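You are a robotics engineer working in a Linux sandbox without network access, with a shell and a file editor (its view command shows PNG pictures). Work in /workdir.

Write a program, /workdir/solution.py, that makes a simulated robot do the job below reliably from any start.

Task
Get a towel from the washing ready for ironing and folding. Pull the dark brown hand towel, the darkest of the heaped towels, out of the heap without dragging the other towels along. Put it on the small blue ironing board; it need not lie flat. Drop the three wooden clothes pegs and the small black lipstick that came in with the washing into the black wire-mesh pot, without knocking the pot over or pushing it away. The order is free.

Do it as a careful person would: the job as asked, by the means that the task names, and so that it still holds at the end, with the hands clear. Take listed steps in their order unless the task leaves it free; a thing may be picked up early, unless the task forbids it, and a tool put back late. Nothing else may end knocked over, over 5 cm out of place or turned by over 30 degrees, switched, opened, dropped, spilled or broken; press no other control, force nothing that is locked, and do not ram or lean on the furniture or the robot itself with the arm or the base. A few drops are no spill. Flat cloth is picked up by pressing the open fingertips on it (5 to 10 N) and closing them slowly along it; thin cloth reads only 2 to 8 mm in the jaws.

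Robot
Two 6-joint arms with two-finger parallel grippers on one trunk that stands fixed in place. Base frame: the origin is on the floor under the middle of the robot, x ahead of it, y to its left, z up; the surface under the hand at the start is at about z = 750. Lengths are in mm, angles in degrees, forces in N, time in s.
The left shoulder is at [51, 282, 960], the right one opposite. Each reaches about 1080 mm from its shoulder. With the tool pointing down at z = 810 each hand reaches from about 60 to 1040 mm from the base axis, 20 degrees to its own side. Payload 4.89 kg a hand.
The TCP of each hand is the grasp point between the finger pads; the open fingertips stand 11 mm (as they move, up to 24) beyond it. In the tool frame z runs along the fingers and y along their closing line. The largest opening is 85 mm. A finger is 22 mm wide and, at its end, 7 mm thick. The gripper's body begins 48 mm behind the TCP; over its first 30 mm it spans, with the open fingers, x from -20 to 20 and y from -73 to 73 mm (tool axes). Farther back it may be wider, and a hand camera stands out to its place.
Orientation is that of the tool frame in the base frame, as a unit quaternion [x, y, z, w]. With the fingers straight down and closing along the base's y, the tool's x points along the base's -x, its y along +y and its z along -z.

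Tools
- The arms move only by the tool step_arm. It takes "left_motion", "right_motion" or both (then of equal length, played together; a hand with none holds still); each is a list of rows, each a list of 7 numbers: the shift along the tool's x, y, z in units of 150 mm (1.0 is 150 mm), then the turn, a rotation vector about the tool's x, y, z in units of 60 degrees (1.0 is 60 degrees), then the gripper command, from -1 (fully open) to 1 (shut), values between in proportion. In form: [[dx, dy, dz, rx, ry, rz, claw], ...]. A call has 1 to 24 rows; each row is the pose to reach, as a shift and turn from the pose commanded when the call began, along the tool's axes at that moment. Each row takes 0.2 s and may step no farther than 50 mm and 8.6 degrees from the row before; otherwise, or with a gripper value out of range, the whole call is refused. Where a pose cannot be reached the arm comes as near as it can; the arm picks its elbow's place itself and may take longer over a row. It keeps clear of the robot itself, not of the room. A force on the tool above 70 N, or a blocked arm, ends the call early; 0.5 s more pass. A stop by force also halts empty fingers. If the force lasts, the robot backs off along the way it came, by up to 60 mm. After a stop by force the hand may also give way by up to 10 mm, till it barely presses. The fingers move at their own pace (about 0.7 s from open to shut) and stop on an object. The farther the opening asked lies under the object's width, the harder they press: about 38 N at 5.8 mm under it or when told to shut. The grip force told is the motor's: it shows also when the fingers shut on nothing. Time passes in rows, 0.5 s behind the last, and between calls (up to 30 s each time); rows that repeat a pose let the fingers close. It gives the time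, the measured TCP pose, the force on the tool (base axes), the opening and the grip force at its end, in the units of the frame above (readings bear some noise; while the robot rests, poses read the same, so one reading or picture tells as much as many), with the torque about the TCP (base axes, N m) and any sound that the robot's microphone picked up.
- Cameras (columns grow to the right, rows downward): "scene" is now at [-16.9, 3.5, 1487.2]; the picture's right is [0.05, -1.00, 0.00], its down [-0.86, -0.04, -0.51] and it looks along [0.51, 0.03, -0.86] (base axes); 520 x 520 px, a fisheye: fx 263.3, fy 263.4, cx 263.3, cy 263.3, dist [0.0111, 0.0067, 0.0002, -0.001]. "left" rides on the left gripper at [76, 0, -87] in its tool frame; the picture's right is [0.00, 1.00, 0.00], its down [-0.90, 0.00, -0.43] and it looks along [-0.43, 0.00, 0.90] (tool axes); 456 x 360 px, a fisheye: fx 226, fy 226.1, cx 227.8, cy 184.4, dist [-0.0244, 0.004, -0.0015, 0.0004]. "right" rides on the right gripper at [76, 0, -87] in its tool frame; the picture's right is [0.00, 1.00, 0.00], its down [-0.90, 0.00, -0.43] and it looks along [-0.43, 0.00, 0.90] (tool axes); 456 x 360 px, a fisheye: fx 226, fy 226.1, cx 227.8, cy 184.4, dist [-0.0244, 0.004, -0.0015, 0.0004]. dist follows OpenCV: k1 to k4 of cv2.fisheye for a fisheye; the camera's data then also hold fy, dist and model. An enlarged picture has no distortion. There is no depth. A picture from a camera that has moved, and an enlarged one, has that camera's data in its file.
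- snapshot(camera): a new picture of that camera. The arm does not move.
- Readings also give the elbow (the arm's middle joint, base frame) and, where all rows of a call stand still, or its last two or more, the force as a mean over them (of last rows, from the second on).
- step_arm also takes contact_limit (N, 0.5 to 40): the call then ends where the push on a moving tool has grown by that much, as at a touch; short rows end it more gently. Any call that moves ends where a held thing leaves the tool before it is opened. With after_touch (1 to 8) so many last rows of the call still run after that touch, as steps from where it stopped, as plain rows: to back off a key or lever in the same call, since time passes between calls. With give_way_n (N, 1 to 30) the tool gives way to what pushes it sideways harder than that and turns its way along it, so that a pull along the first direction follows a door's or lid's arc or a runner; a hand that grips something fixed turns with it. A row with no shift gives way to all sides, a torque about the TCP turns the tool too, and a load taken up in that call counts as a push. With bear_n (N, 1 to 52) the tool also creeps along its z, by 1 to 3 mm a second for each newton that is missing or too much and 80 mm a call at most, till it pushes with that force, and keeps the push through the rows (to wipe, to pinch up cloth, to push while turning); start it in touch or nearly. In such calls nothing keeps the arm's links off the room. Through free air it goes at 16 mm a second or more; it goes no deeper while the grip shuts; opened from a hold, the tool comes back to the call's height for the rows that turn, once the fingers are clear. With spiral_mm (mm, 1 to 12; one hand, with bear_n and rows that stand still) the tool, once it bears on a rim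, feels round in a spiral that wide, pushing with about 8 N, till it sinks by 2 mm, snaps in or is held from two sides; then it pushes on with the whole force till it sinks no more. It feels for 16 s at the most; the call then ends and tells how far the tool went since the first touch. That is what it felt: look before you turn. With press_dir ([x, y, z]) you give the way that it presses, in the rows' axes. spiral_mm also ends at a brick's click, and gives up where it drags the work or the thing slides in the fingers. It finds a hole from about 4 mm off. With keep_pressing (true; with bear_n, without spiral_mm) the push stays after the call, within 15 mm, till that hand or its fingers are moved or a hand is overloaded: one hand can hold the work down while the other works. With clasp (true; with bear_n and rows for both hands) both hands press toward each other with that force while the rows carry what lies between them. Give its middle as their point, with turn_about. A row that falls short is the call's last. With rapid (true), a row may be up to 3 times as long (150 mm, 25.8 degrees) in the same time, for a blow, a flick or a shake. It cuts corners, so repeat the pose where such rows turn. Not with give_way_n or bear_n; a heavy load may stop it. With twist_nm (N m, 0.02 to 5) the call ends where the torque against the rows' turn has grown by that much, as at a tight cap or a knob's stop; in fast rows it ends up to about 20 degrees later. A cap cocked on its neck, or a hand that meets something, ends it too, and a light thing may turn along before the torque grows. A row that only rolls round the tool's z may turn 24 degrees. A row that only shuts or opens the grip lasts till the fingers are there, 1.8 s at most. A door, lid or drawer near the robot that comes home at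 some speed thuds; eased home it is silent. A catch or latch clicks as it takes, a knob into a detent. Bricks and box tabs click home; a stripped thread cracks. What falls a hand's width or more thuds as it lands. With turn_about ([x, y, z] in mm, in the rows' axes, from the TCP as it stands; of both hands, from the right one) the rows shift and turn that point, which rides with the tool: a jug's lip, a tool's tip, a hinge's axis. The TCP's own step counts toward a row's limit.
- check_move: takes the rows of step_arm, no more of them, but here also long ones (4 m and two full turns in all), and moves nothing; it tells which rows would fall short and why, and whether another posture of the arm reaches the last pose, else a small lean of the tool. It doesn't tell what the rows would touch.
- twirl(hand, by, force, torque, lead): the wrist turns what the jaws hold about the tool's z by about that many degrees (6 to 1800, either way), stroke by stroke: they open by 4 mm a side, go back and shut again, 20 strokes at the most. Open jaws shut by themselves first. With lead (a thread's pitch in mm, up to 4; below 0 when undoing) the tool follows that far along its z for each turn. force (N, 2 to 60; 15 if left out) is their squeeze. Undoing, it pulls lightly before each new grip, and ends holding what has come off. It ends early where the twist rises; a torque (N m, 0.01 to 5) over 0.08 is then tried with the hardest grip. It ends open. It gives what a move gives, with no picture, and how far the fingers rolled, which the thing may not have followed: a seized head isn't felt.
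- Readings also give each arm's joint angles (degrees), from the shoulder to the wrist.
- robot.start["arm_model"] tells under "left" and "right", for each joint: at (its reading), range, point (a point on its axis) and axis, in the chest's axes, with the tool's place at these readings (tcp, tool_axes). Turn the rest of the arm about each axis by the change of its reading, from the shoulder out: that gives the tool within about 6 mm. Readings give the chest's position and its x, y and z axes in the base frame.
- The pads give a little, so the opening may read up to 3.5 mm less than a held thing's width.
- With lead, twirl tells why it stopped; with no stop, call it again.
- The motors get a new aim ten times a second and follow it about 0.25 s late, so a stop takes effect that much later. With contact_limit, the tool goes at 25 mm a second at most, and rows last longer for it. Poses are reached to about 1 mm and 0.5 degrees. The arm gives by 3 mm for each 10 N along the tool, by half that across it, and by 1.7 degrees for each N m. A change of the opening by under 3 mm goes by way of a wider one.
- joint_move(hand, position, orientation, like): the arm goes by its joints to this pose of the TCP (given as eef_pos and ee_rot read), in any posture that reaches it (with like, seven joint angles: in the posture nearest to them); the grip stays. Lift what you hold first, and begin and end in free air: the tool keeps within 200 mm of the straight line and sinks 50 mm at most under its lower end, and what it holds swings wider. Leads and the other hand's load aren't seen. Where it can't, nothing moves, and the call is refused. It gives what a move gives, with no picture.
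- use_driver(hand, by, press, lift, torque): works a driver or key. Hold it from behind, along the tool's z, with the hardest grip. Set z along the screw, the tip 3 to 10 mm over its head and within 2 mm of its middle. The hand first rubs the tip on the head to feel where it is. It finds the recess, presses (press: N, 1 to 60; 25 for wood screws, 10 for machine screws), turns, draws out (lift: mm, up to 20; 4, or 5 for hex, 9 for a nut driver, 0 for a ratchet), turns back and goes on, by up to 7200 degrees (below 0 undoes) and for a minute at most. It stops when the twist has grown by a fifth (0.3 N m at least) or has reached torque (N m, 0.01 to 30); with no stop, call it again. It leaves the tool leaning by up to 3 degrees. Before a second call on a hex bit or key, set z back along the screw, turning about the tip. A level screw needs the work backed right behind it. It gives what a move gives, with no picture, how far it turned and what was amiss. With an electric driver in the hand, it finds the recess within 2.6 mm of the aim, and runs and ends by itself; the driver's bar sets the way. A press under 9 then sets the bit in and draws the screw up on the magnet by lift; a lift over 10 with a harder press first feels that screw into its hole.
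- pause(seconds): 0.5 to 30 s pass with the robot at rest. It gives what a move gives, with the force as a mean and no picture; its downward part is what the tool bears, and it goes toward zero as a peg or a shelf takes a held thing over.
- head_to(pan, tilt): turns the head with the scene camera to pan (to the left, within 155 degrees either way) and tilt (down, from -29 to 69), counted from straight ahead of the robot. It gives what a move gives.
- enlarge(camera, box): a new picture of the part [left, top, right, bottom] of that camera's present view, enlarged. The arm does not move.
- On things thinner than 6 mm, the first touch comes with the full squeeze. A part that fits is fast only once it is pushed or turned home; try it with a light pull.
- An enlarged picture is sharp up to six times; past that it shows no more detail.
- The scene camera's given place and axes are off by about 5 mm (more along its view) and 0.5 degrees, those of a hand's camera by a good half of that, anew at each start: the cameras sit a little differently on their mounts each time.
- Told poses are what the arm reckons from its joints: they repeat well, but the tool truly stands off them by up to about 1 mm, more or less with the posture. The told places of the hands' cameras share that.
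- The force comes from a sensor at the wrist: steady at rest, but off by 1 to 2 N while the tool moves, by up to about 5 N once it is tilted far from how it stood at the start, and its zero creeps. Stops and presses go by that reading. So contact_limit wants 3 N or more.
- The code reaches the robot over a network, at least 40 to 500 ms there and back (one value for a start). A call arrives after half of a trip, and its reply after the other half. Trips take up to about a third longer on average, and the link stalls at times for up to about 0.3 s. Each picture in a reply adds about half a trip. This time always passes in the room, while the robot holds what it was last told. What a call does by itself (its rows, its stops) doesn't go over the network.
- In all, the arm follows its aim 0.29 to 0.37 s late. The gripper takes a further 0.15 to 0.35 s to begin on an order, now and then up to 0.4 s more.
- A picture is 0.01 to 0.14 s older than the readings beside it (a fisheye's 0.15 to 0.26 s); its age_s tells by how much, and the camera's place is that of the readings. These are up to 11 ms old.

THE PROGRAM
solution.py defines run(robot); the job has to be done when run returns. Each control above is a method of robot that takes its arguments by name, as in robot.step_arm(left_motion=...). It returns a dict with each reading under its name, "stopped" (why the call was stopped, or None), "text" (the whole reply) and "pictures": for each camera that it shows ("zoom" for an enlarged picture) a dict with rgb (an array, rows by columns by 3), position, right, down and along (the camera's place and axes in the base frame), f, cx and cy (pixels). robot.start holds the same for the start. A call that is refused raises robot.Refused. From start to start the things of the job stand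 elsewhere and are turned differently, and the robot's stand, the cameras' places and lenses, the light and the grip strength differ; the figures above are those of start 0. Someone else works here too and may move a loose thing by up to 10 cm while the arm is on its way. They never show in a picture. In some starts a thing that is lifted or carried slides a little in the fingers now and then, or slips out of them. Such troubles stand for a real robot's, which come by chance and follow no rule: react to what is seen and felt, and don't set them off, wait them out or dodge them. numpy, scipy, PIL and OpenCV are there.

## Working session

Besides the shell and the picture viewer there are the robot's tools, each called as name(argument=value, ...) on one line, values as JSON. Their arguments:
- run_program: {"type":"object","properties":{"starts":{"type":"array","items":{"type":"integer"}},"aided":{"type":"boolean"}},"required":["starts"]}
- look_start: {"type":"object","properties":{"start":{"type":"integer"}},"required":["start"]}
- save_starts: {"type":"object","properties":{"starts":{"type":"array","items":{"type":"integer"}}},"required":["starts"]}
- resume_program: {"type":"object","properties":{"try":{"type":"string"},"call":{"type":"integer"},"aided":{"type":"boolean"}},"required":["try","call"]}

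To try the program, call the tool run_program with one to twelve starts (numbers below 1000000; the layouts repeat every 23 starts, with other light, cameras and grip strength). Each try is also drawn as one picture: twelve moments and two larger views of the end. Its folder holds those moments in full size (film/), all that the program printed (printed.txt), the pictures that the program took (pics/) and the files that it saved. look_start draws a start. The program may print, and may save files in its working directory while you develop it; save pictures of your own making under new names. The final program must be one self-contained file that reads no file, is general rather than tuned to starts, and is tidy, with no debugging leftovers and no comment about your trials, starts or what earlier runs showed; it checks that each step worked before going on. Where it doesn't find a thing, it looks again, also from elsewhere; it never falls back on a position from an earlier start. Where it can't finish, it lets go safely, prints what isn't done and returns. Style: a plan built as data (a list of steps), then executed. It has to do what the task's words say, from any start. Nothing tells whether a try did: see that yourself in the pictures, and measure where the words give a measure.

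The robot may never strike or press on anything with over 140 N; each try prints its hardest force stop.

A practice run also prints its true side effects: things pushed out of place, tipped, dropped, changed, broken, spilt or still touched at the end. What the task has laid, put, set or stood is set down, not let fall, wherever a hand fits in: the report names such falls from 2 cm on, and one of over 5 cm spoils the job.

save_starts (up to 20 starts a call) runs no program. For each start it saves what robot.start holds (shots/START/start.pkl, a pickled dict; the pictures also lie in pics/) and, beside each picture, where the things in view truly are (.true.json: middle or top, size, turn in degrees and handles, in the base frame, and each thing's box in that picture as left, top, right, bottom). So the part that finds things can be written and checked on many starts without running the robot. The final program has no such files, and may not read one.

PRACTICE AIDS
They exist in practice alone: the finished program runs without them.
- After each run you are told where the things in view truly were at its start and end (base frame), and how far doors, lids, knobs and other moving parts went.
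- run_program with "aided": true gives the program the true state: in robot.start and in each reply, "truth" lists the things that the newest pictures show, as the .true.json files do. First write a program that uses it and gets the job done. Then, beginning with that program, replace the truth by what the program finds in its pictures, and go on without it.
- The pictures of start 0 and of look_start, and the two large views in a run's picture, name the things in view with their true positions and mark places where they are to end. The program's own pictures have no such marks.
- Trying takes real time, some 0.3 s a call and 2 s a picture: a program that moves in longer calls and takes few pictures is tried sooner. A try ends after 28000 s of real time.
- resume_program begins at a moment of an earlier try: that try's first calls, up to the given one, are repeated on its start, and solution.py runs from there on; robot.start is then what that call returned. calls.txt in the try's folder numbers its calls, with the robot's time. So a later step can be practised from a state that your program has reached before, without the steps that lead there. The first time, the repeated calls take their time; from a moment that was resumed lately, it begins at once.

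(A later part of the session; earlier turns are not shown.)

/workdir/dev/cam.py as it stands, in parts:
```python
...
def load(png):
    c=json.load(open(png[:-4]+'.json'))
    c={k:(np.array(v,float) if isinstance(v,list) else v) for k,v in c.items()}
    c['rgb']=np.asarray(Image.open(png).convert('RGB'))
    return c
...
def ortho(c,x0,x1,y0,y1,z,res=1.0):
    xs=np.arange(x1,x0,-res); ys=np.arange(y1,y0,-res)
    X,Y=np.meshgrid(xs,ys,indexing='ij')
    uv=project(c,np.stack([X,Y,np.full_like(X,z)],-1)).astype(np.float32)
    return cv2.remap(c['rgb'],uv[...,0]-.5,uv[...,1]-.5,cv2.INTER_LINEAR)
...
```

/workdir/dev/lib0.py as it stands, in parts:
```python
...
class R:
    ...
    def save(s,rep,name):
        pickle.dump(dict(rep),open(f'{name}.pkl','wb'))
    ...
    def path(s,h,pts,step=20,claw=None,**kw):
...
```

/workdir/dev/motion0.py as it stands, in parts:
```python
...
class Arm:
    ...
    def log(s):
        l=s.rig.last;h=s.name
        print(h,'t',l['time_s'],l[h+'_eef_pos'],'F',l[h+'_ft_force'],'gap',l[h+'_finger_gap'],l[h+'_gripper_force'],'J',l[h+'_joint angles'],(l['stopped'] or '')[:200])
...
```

```bash
cd /workdir; cat > dev/dshow.py <<'E'
import sys,pickle,numpy as np
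from PIL import Image, ImageDraw
# dshow.py out cols scale tags runs...
out,cols,sc,tags=sys.argv[1],int(sys.argv[2]),float(sys.argv[3]),sys.argv[4].split(',')
ims=[]
for r in sys.argv[5:]:
    for i,d in enumerate(pickle.load(open(f'runs/{r}/data.pkl','rb'))):
        if d['tag'] in tags:
            im=Image.fromarray(((d['pic']['rgb']/255.)**0.75*255).astype(np.uint8))
            im=im.resize((int(im.width*sc),int(im.height*sc)),Image.BICUBIC)
            ImageDraw.Draw(im).text((3,3),f"{r} {i} {d['tag']}",fill=(255,255,0)); ims.append(im)
w=max(i.width for i in ims);h=max(i.height for i in ims)
W=Image.new('RGB',(w*min(cols,len(ims)),h*((len(ims)+cols-1)//cols)))
for k,i in enumerate(ims): W.paste(i,((k%cols)*w,(k//cols)*h))
W.save(out)
E
python3 dev/dshow.py v/m.png 4 0.95 low,held,inpot,after 006_start4; grep -n "stopped\|moved\|gap [0-9]\." runs/006_start7/printed.txt | cut -c1-120;  grep -n "stopped\|moved\|gap [0-9]\." runs/006_start4/printed.txt | cut -c1-120
```

```text
5:moved [0. 0. 0.]
7:moved [0. 0. 0.]
9:left t 16.4 [494.3, 179.4, 782.7] F [0.8, -0.5, 1.3] gap 36.4 0.1 J [13.1, 22.5, 0.0, 124.3, 146.9, 89.6, 19.3] stoppe
11:left t 19.0 [494.2, 179.4, 784.7] F [0.4, -0.1, 0.3] gap 0.0 19.5 J [13.4, 22.3, 0.0, 124.1, 146.4, 90.1, 19.0] 
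12:left t 20.3 [494.0, 179.3, 814.7] F [-0.3, -0.3, 0.6] gap 0.0 20.2 J [13.4, 18.4, 0.0, 123.1, 141.5, 90.1, 19.0] 
13:left t 21.8 [493.4, 179.4, 919.8] F [0.3, -0.1, 0.2] gap 0.0 20.0 J [13.4, 7.1, 0.0, 117.0, 124.1, 90.1, 19.0] 
14:left t 25.7 [704.7, 371.6, 918.5] F [-0.8, -1.6, 1.6] gap 0.0 20.7 J [9.7, 37.0, 0.0, 86.7, 109.7, 143.6, -72.7] 
15:left t 26.6 [704.5, 371.6, 918.3] F [-1.1, -0.9, 1.2] gap 0.0 20.7 J [9.7, 36.8, 0.0, 87.3, 110.8, 143.8, -73.5] 
16:left t 29.9 [705.5, 369.0, 863.0] F [-1.0, -1.8, 1.3] gap 0.0 19.6 J [9.9, 41.5, 0.0, 88.7, 116.5, 143.7, -73.1] 
21:moved [0. 0. 0.]
23:moved [0. 0. 0.]
25:left t 44.7 [476.2, 207.8, 782.5] F [0.8, 0.0, 1.4] gap 36.0 0.0 J [10.4, 19.9, 0.0, 128.7, 148.3, 90.1, 9.7] stopped
27:left t 47.3 [476.1, 207.8, 784.9] F [0.8, -0.4, 0.4] gap 0.0 22.5 J [10.5, 19.5, 0.0, 129.0, 148.7, 90.2, 9.7] 
28:left t 48.6 [476.0, 207.9, 814.5] F [0.4, -0.7, 0.1] gap 0.0 22.7 J [10.4, 15.3, 0.0, 127.6, 142.7, 90.1, 9.7] 
29:left t 50.1 [476.2, 207.7, 920.8] F [0.6, -0.5, 0.3] gap 0.0 22.9 J [10.2, 3.1, 0.0, 121.3, 124.7, 89.7, 9.5] 
30:left t 54.0 [705.9, 370.9, 917.3] F [-1.1, -1.4, 1.2] gap 0.0 21.9 J [9.8, 37.2, 0.0, 86.7, 109.9, 143.9, -73.1] 
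31:left t 55.0 [705.0, 370.9, 918.2] F [-0.9, -1.0, 1.4] gap 0.0 22.5 J [9.8, 37.0, 0.0, 87.0, 110.1, 144.0, -73.2] 
32:left t 58.3 [704.9, 368.2, 863.3] F [-1.1, -1.3, 2.1] gap 0.0 22.4 J [9.9, 41.4, 0.0, 88.6, 116.2, 143.5, -73.1] 
36:moved [0. 0. 0.]
38:moved [0. 0. 0.]
40:left t 71.1 [455.7, -135.1, 772.5] F [0.6, 0.0, 2.2] gap 36.0 0.1 J [43.2, 41.2, 0.0, 91.2, 132.3, 90.1, -28.9] stopp
50:moved [0. 0. 0.]
52:moved [0. 0. 0.]
54:left t 95.9 [678.2, 167.2, 772.6] F [0.1, -0.2, 1.5] gap 36.4 0.0 J [10.7, 39.7, 0.0, 94.4, 134.4, 90.1, -7.5] stoppe
6:moved [0. 0. 0.]
8:moved [0. 0. 0.]
10:left t 22.5 [383.0, 119.8, 772.8] F [1.1, -0.1, 1.0] gap 36.5 0.1 J [25.3, 19.0, 0.0, 133.4, 152.3, 90.2, -81.9] stop
21:moved [0. 0. 0.]
23:moved [0. 0. 0.]
25:left t 51.2 [581.7, 90.6, 772.6] F [0.4, -0.6, 0.3] gap 36.5 0.0 J [19.8, 34.9, 0.0, 103.6, 138.4, 90.1, 43.8] stoppe
36:moved [0. 0. 0.]
38:moved [0. 0. 0.]
40:left t 80.0 [525.0, 188.2, 772.7] F [1.2, 0.3, 0.9] gap 36.5 0.1 J [11.5, 26.0, 0.0, 120.6, 146.5, 89.9, -92.8] stopp
50:moved [0. 0. 0.]
52:moved [0. 0. 0.]
54:left t 105.6 [579.9, 336.1, 772.6] F [0.0, 0.4, 0.7] gap 36.5 0.3 J [-5.5, 26.6, 0.0, 119.7, 146.5, 90.2, -99.6] stop
```

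View /workdir/v/m.png

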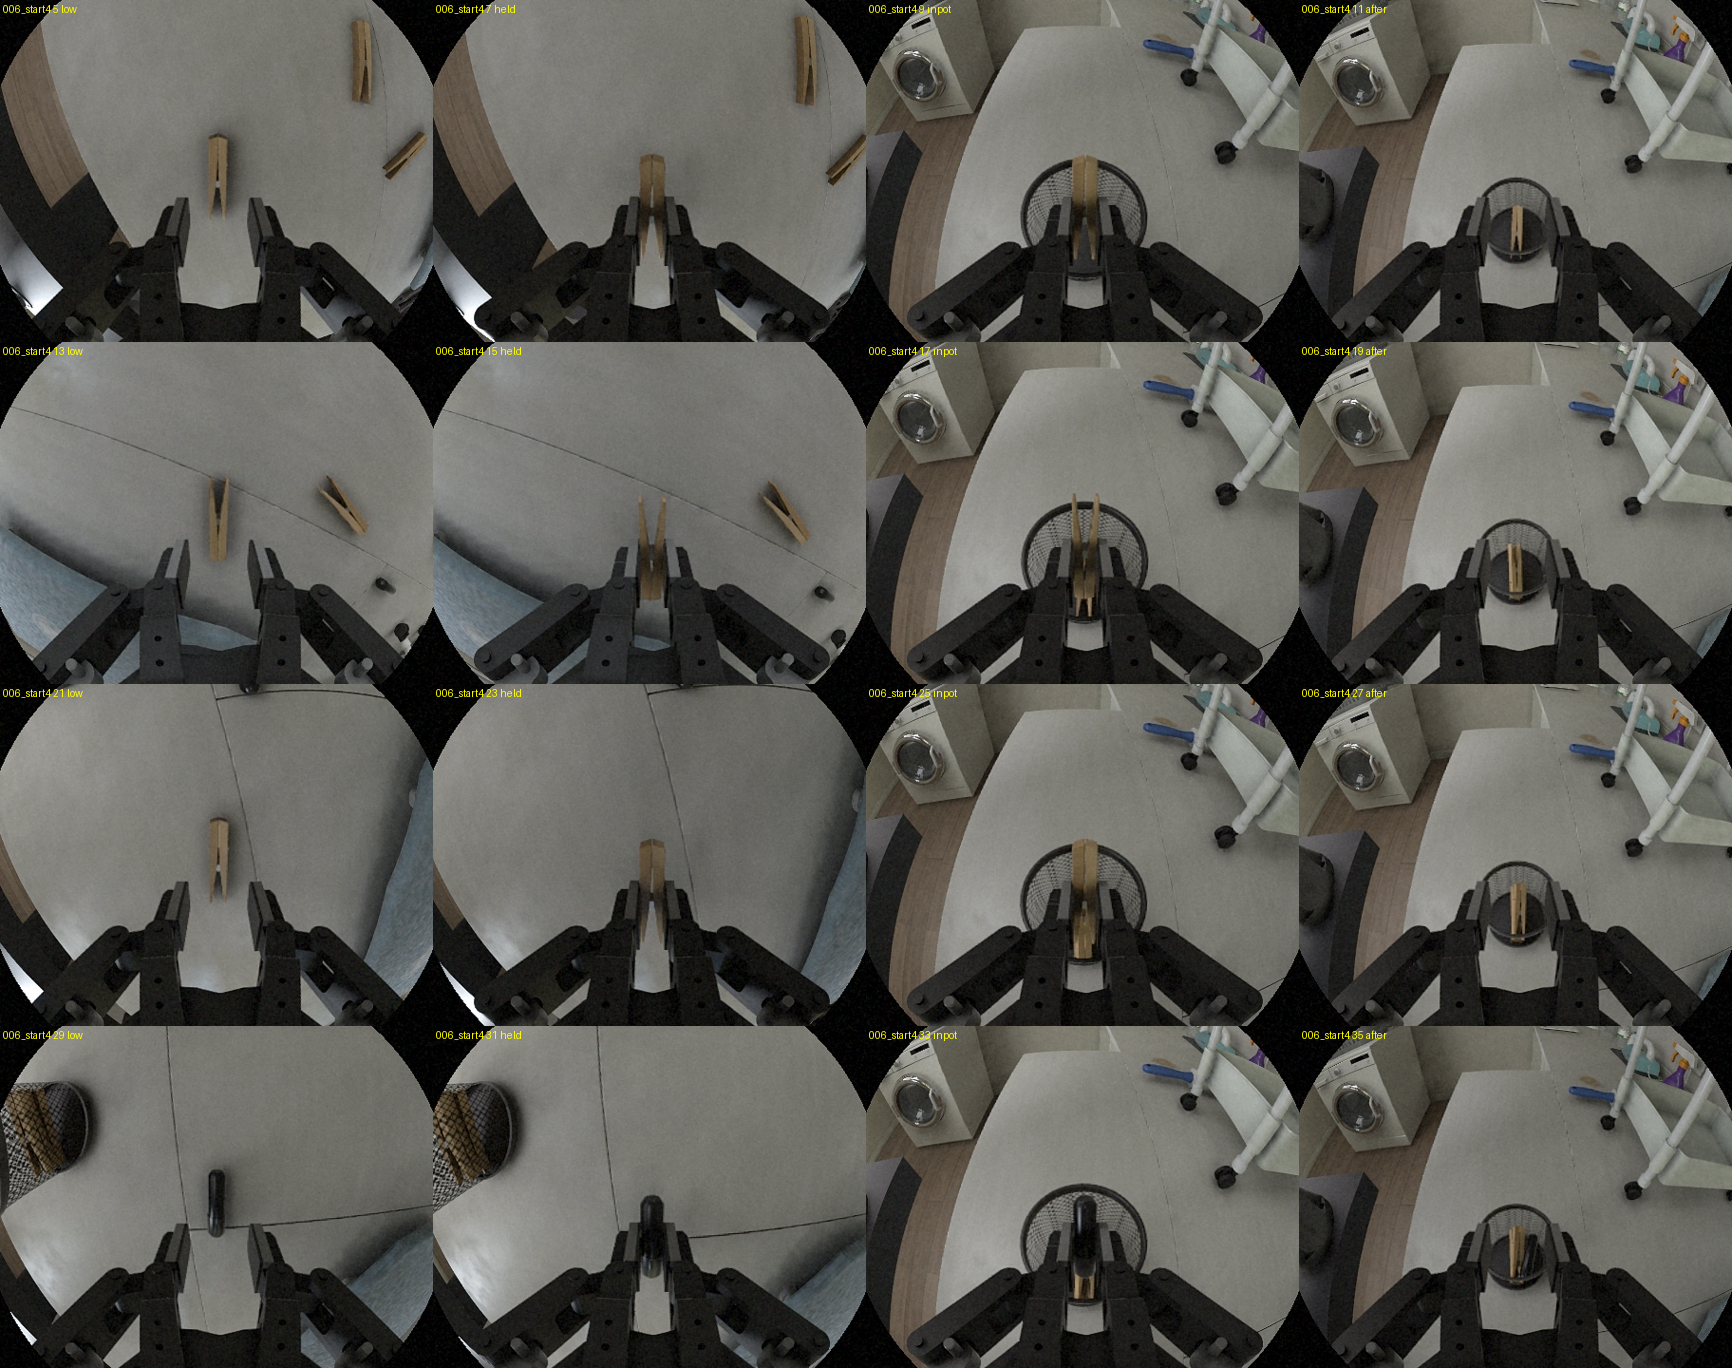

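```bash
cd /workdir; python3 dev/dshow.py v/m.png 4 1.0 high,low 006_start7;  python3 dev/dshow.py v/m2.png 3 1.0 heap1,heap2,surveyzoom 006_start7 006_start0 006_start4
```

```text
(no output)
```

View /workdir/v/m.png

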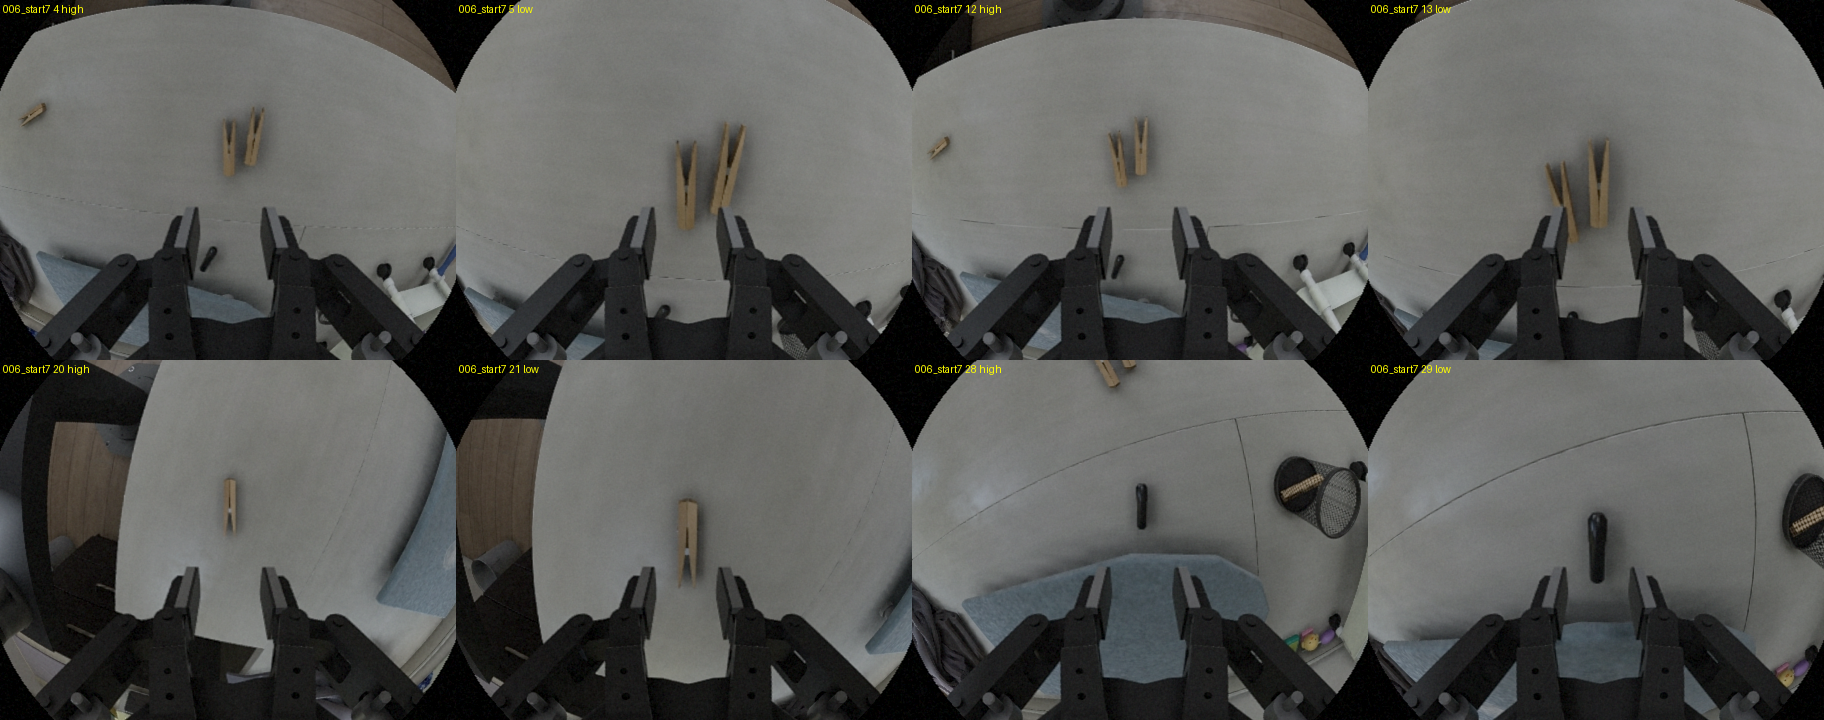

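View /workdir/v/m2.png

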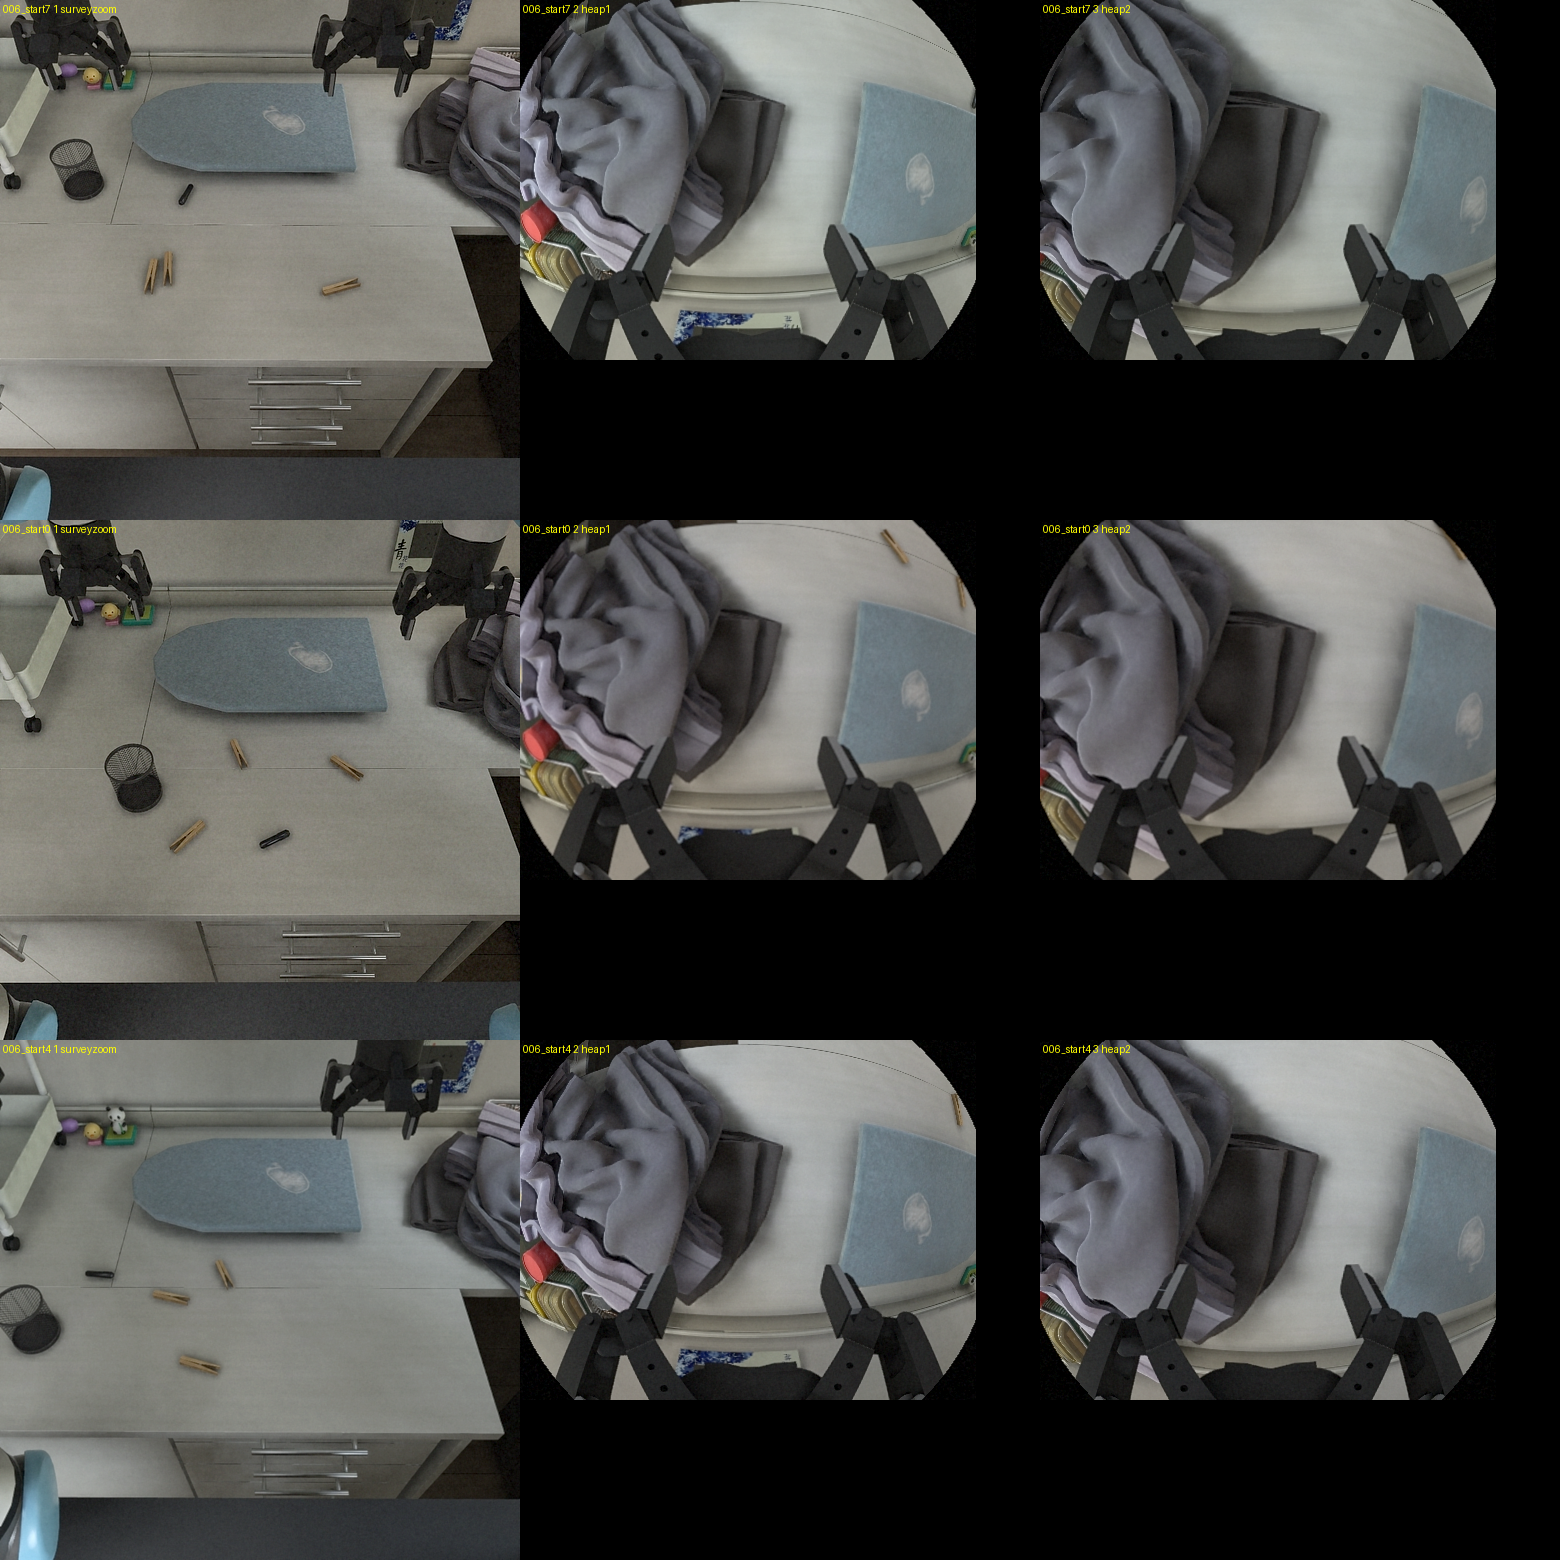

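```bash
cd /workdir; cat > dev/t1.py <<'E'
import sys; sys.path.insert(0,'dev')
from cam import *
rows=[]
for r in ['006_start0','006_start4','006_start7']:
    D=pickle.load(open(f'runs/{r}/data.pkl','rb'))
    ims=[]
    for d in D:
        if d['tag'] in('heap1','surveyzoom'):
            o=np.array([t['centre'] for t in D[0]['truth'] if 'dark brown' in t['name']][0])-[838,-501,763]
            B=(560+o[0],1060+o[0],-700+o[1],-250+o[1])
            a=ortho(d['pic'],*B,770,1.5).astype(np.float32)
            a=np.log(cv2.GaussianBlur(a,(0,0),2)+2)
            ref=np.median(a[100:250,5:30].reshape(-1,3),0)
            a-=ref
            lum=a.mean(-1); warm=a[...,0]-a[...,2]; mag=(a[...,0]+a[...,2])/2-a[...,1]
            f=lambda v,lo,hi: cv2.applyColorMap(np.clip((v-lo)/(hi-lo)*255,0,255).astype(np.uint8),cv2.COLORMAP_JET)[...,::-1]
            ims+=[f(lum,-1.6,0),f(warm,-.25,.15),f(mag,-.05,.2)]
    rows.append(np.hstack(ims))
Image.fromarray(np.vstack(rows)).save('v/m.png')
rows=[]
for r in ['006_start0','006_start4','006_start7']:
    D=pickle.load(open(f'runs/{r}/data.pkl','rb'))
    p=[t['centre'] for t in D[0]['truth'] if 'pot' in t['name']][0]
    ims=[]
    for tag,z in [('surveyzoom',847),('surveyzoom',752),('endzoom',847),('overpot',847),('inpot',847),('after',847)]:
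        d=[d for d in D if d['tag']==tag][-1]
        a=ortho(d['pic'],p[0]-75,p[0]+75,p[1]-75,p[1]+75,z,0.5)
        a=((a/255.)**.7*255).astype(np.uint8)
        for k in range(0,360,15): cv2.circle(a,(int(150+80*np.cos(np.radians(k))),int(150+80*np.sin(np.radians(k)))),1,(255,0,0),-1)
        ims.append(a)
    rows.append(np.hstack(ims))
Image.fromarray(np.vstack(rows)).save('v/m2.png')
E
python3 dev/t1.py
```

```text
(no output)
```

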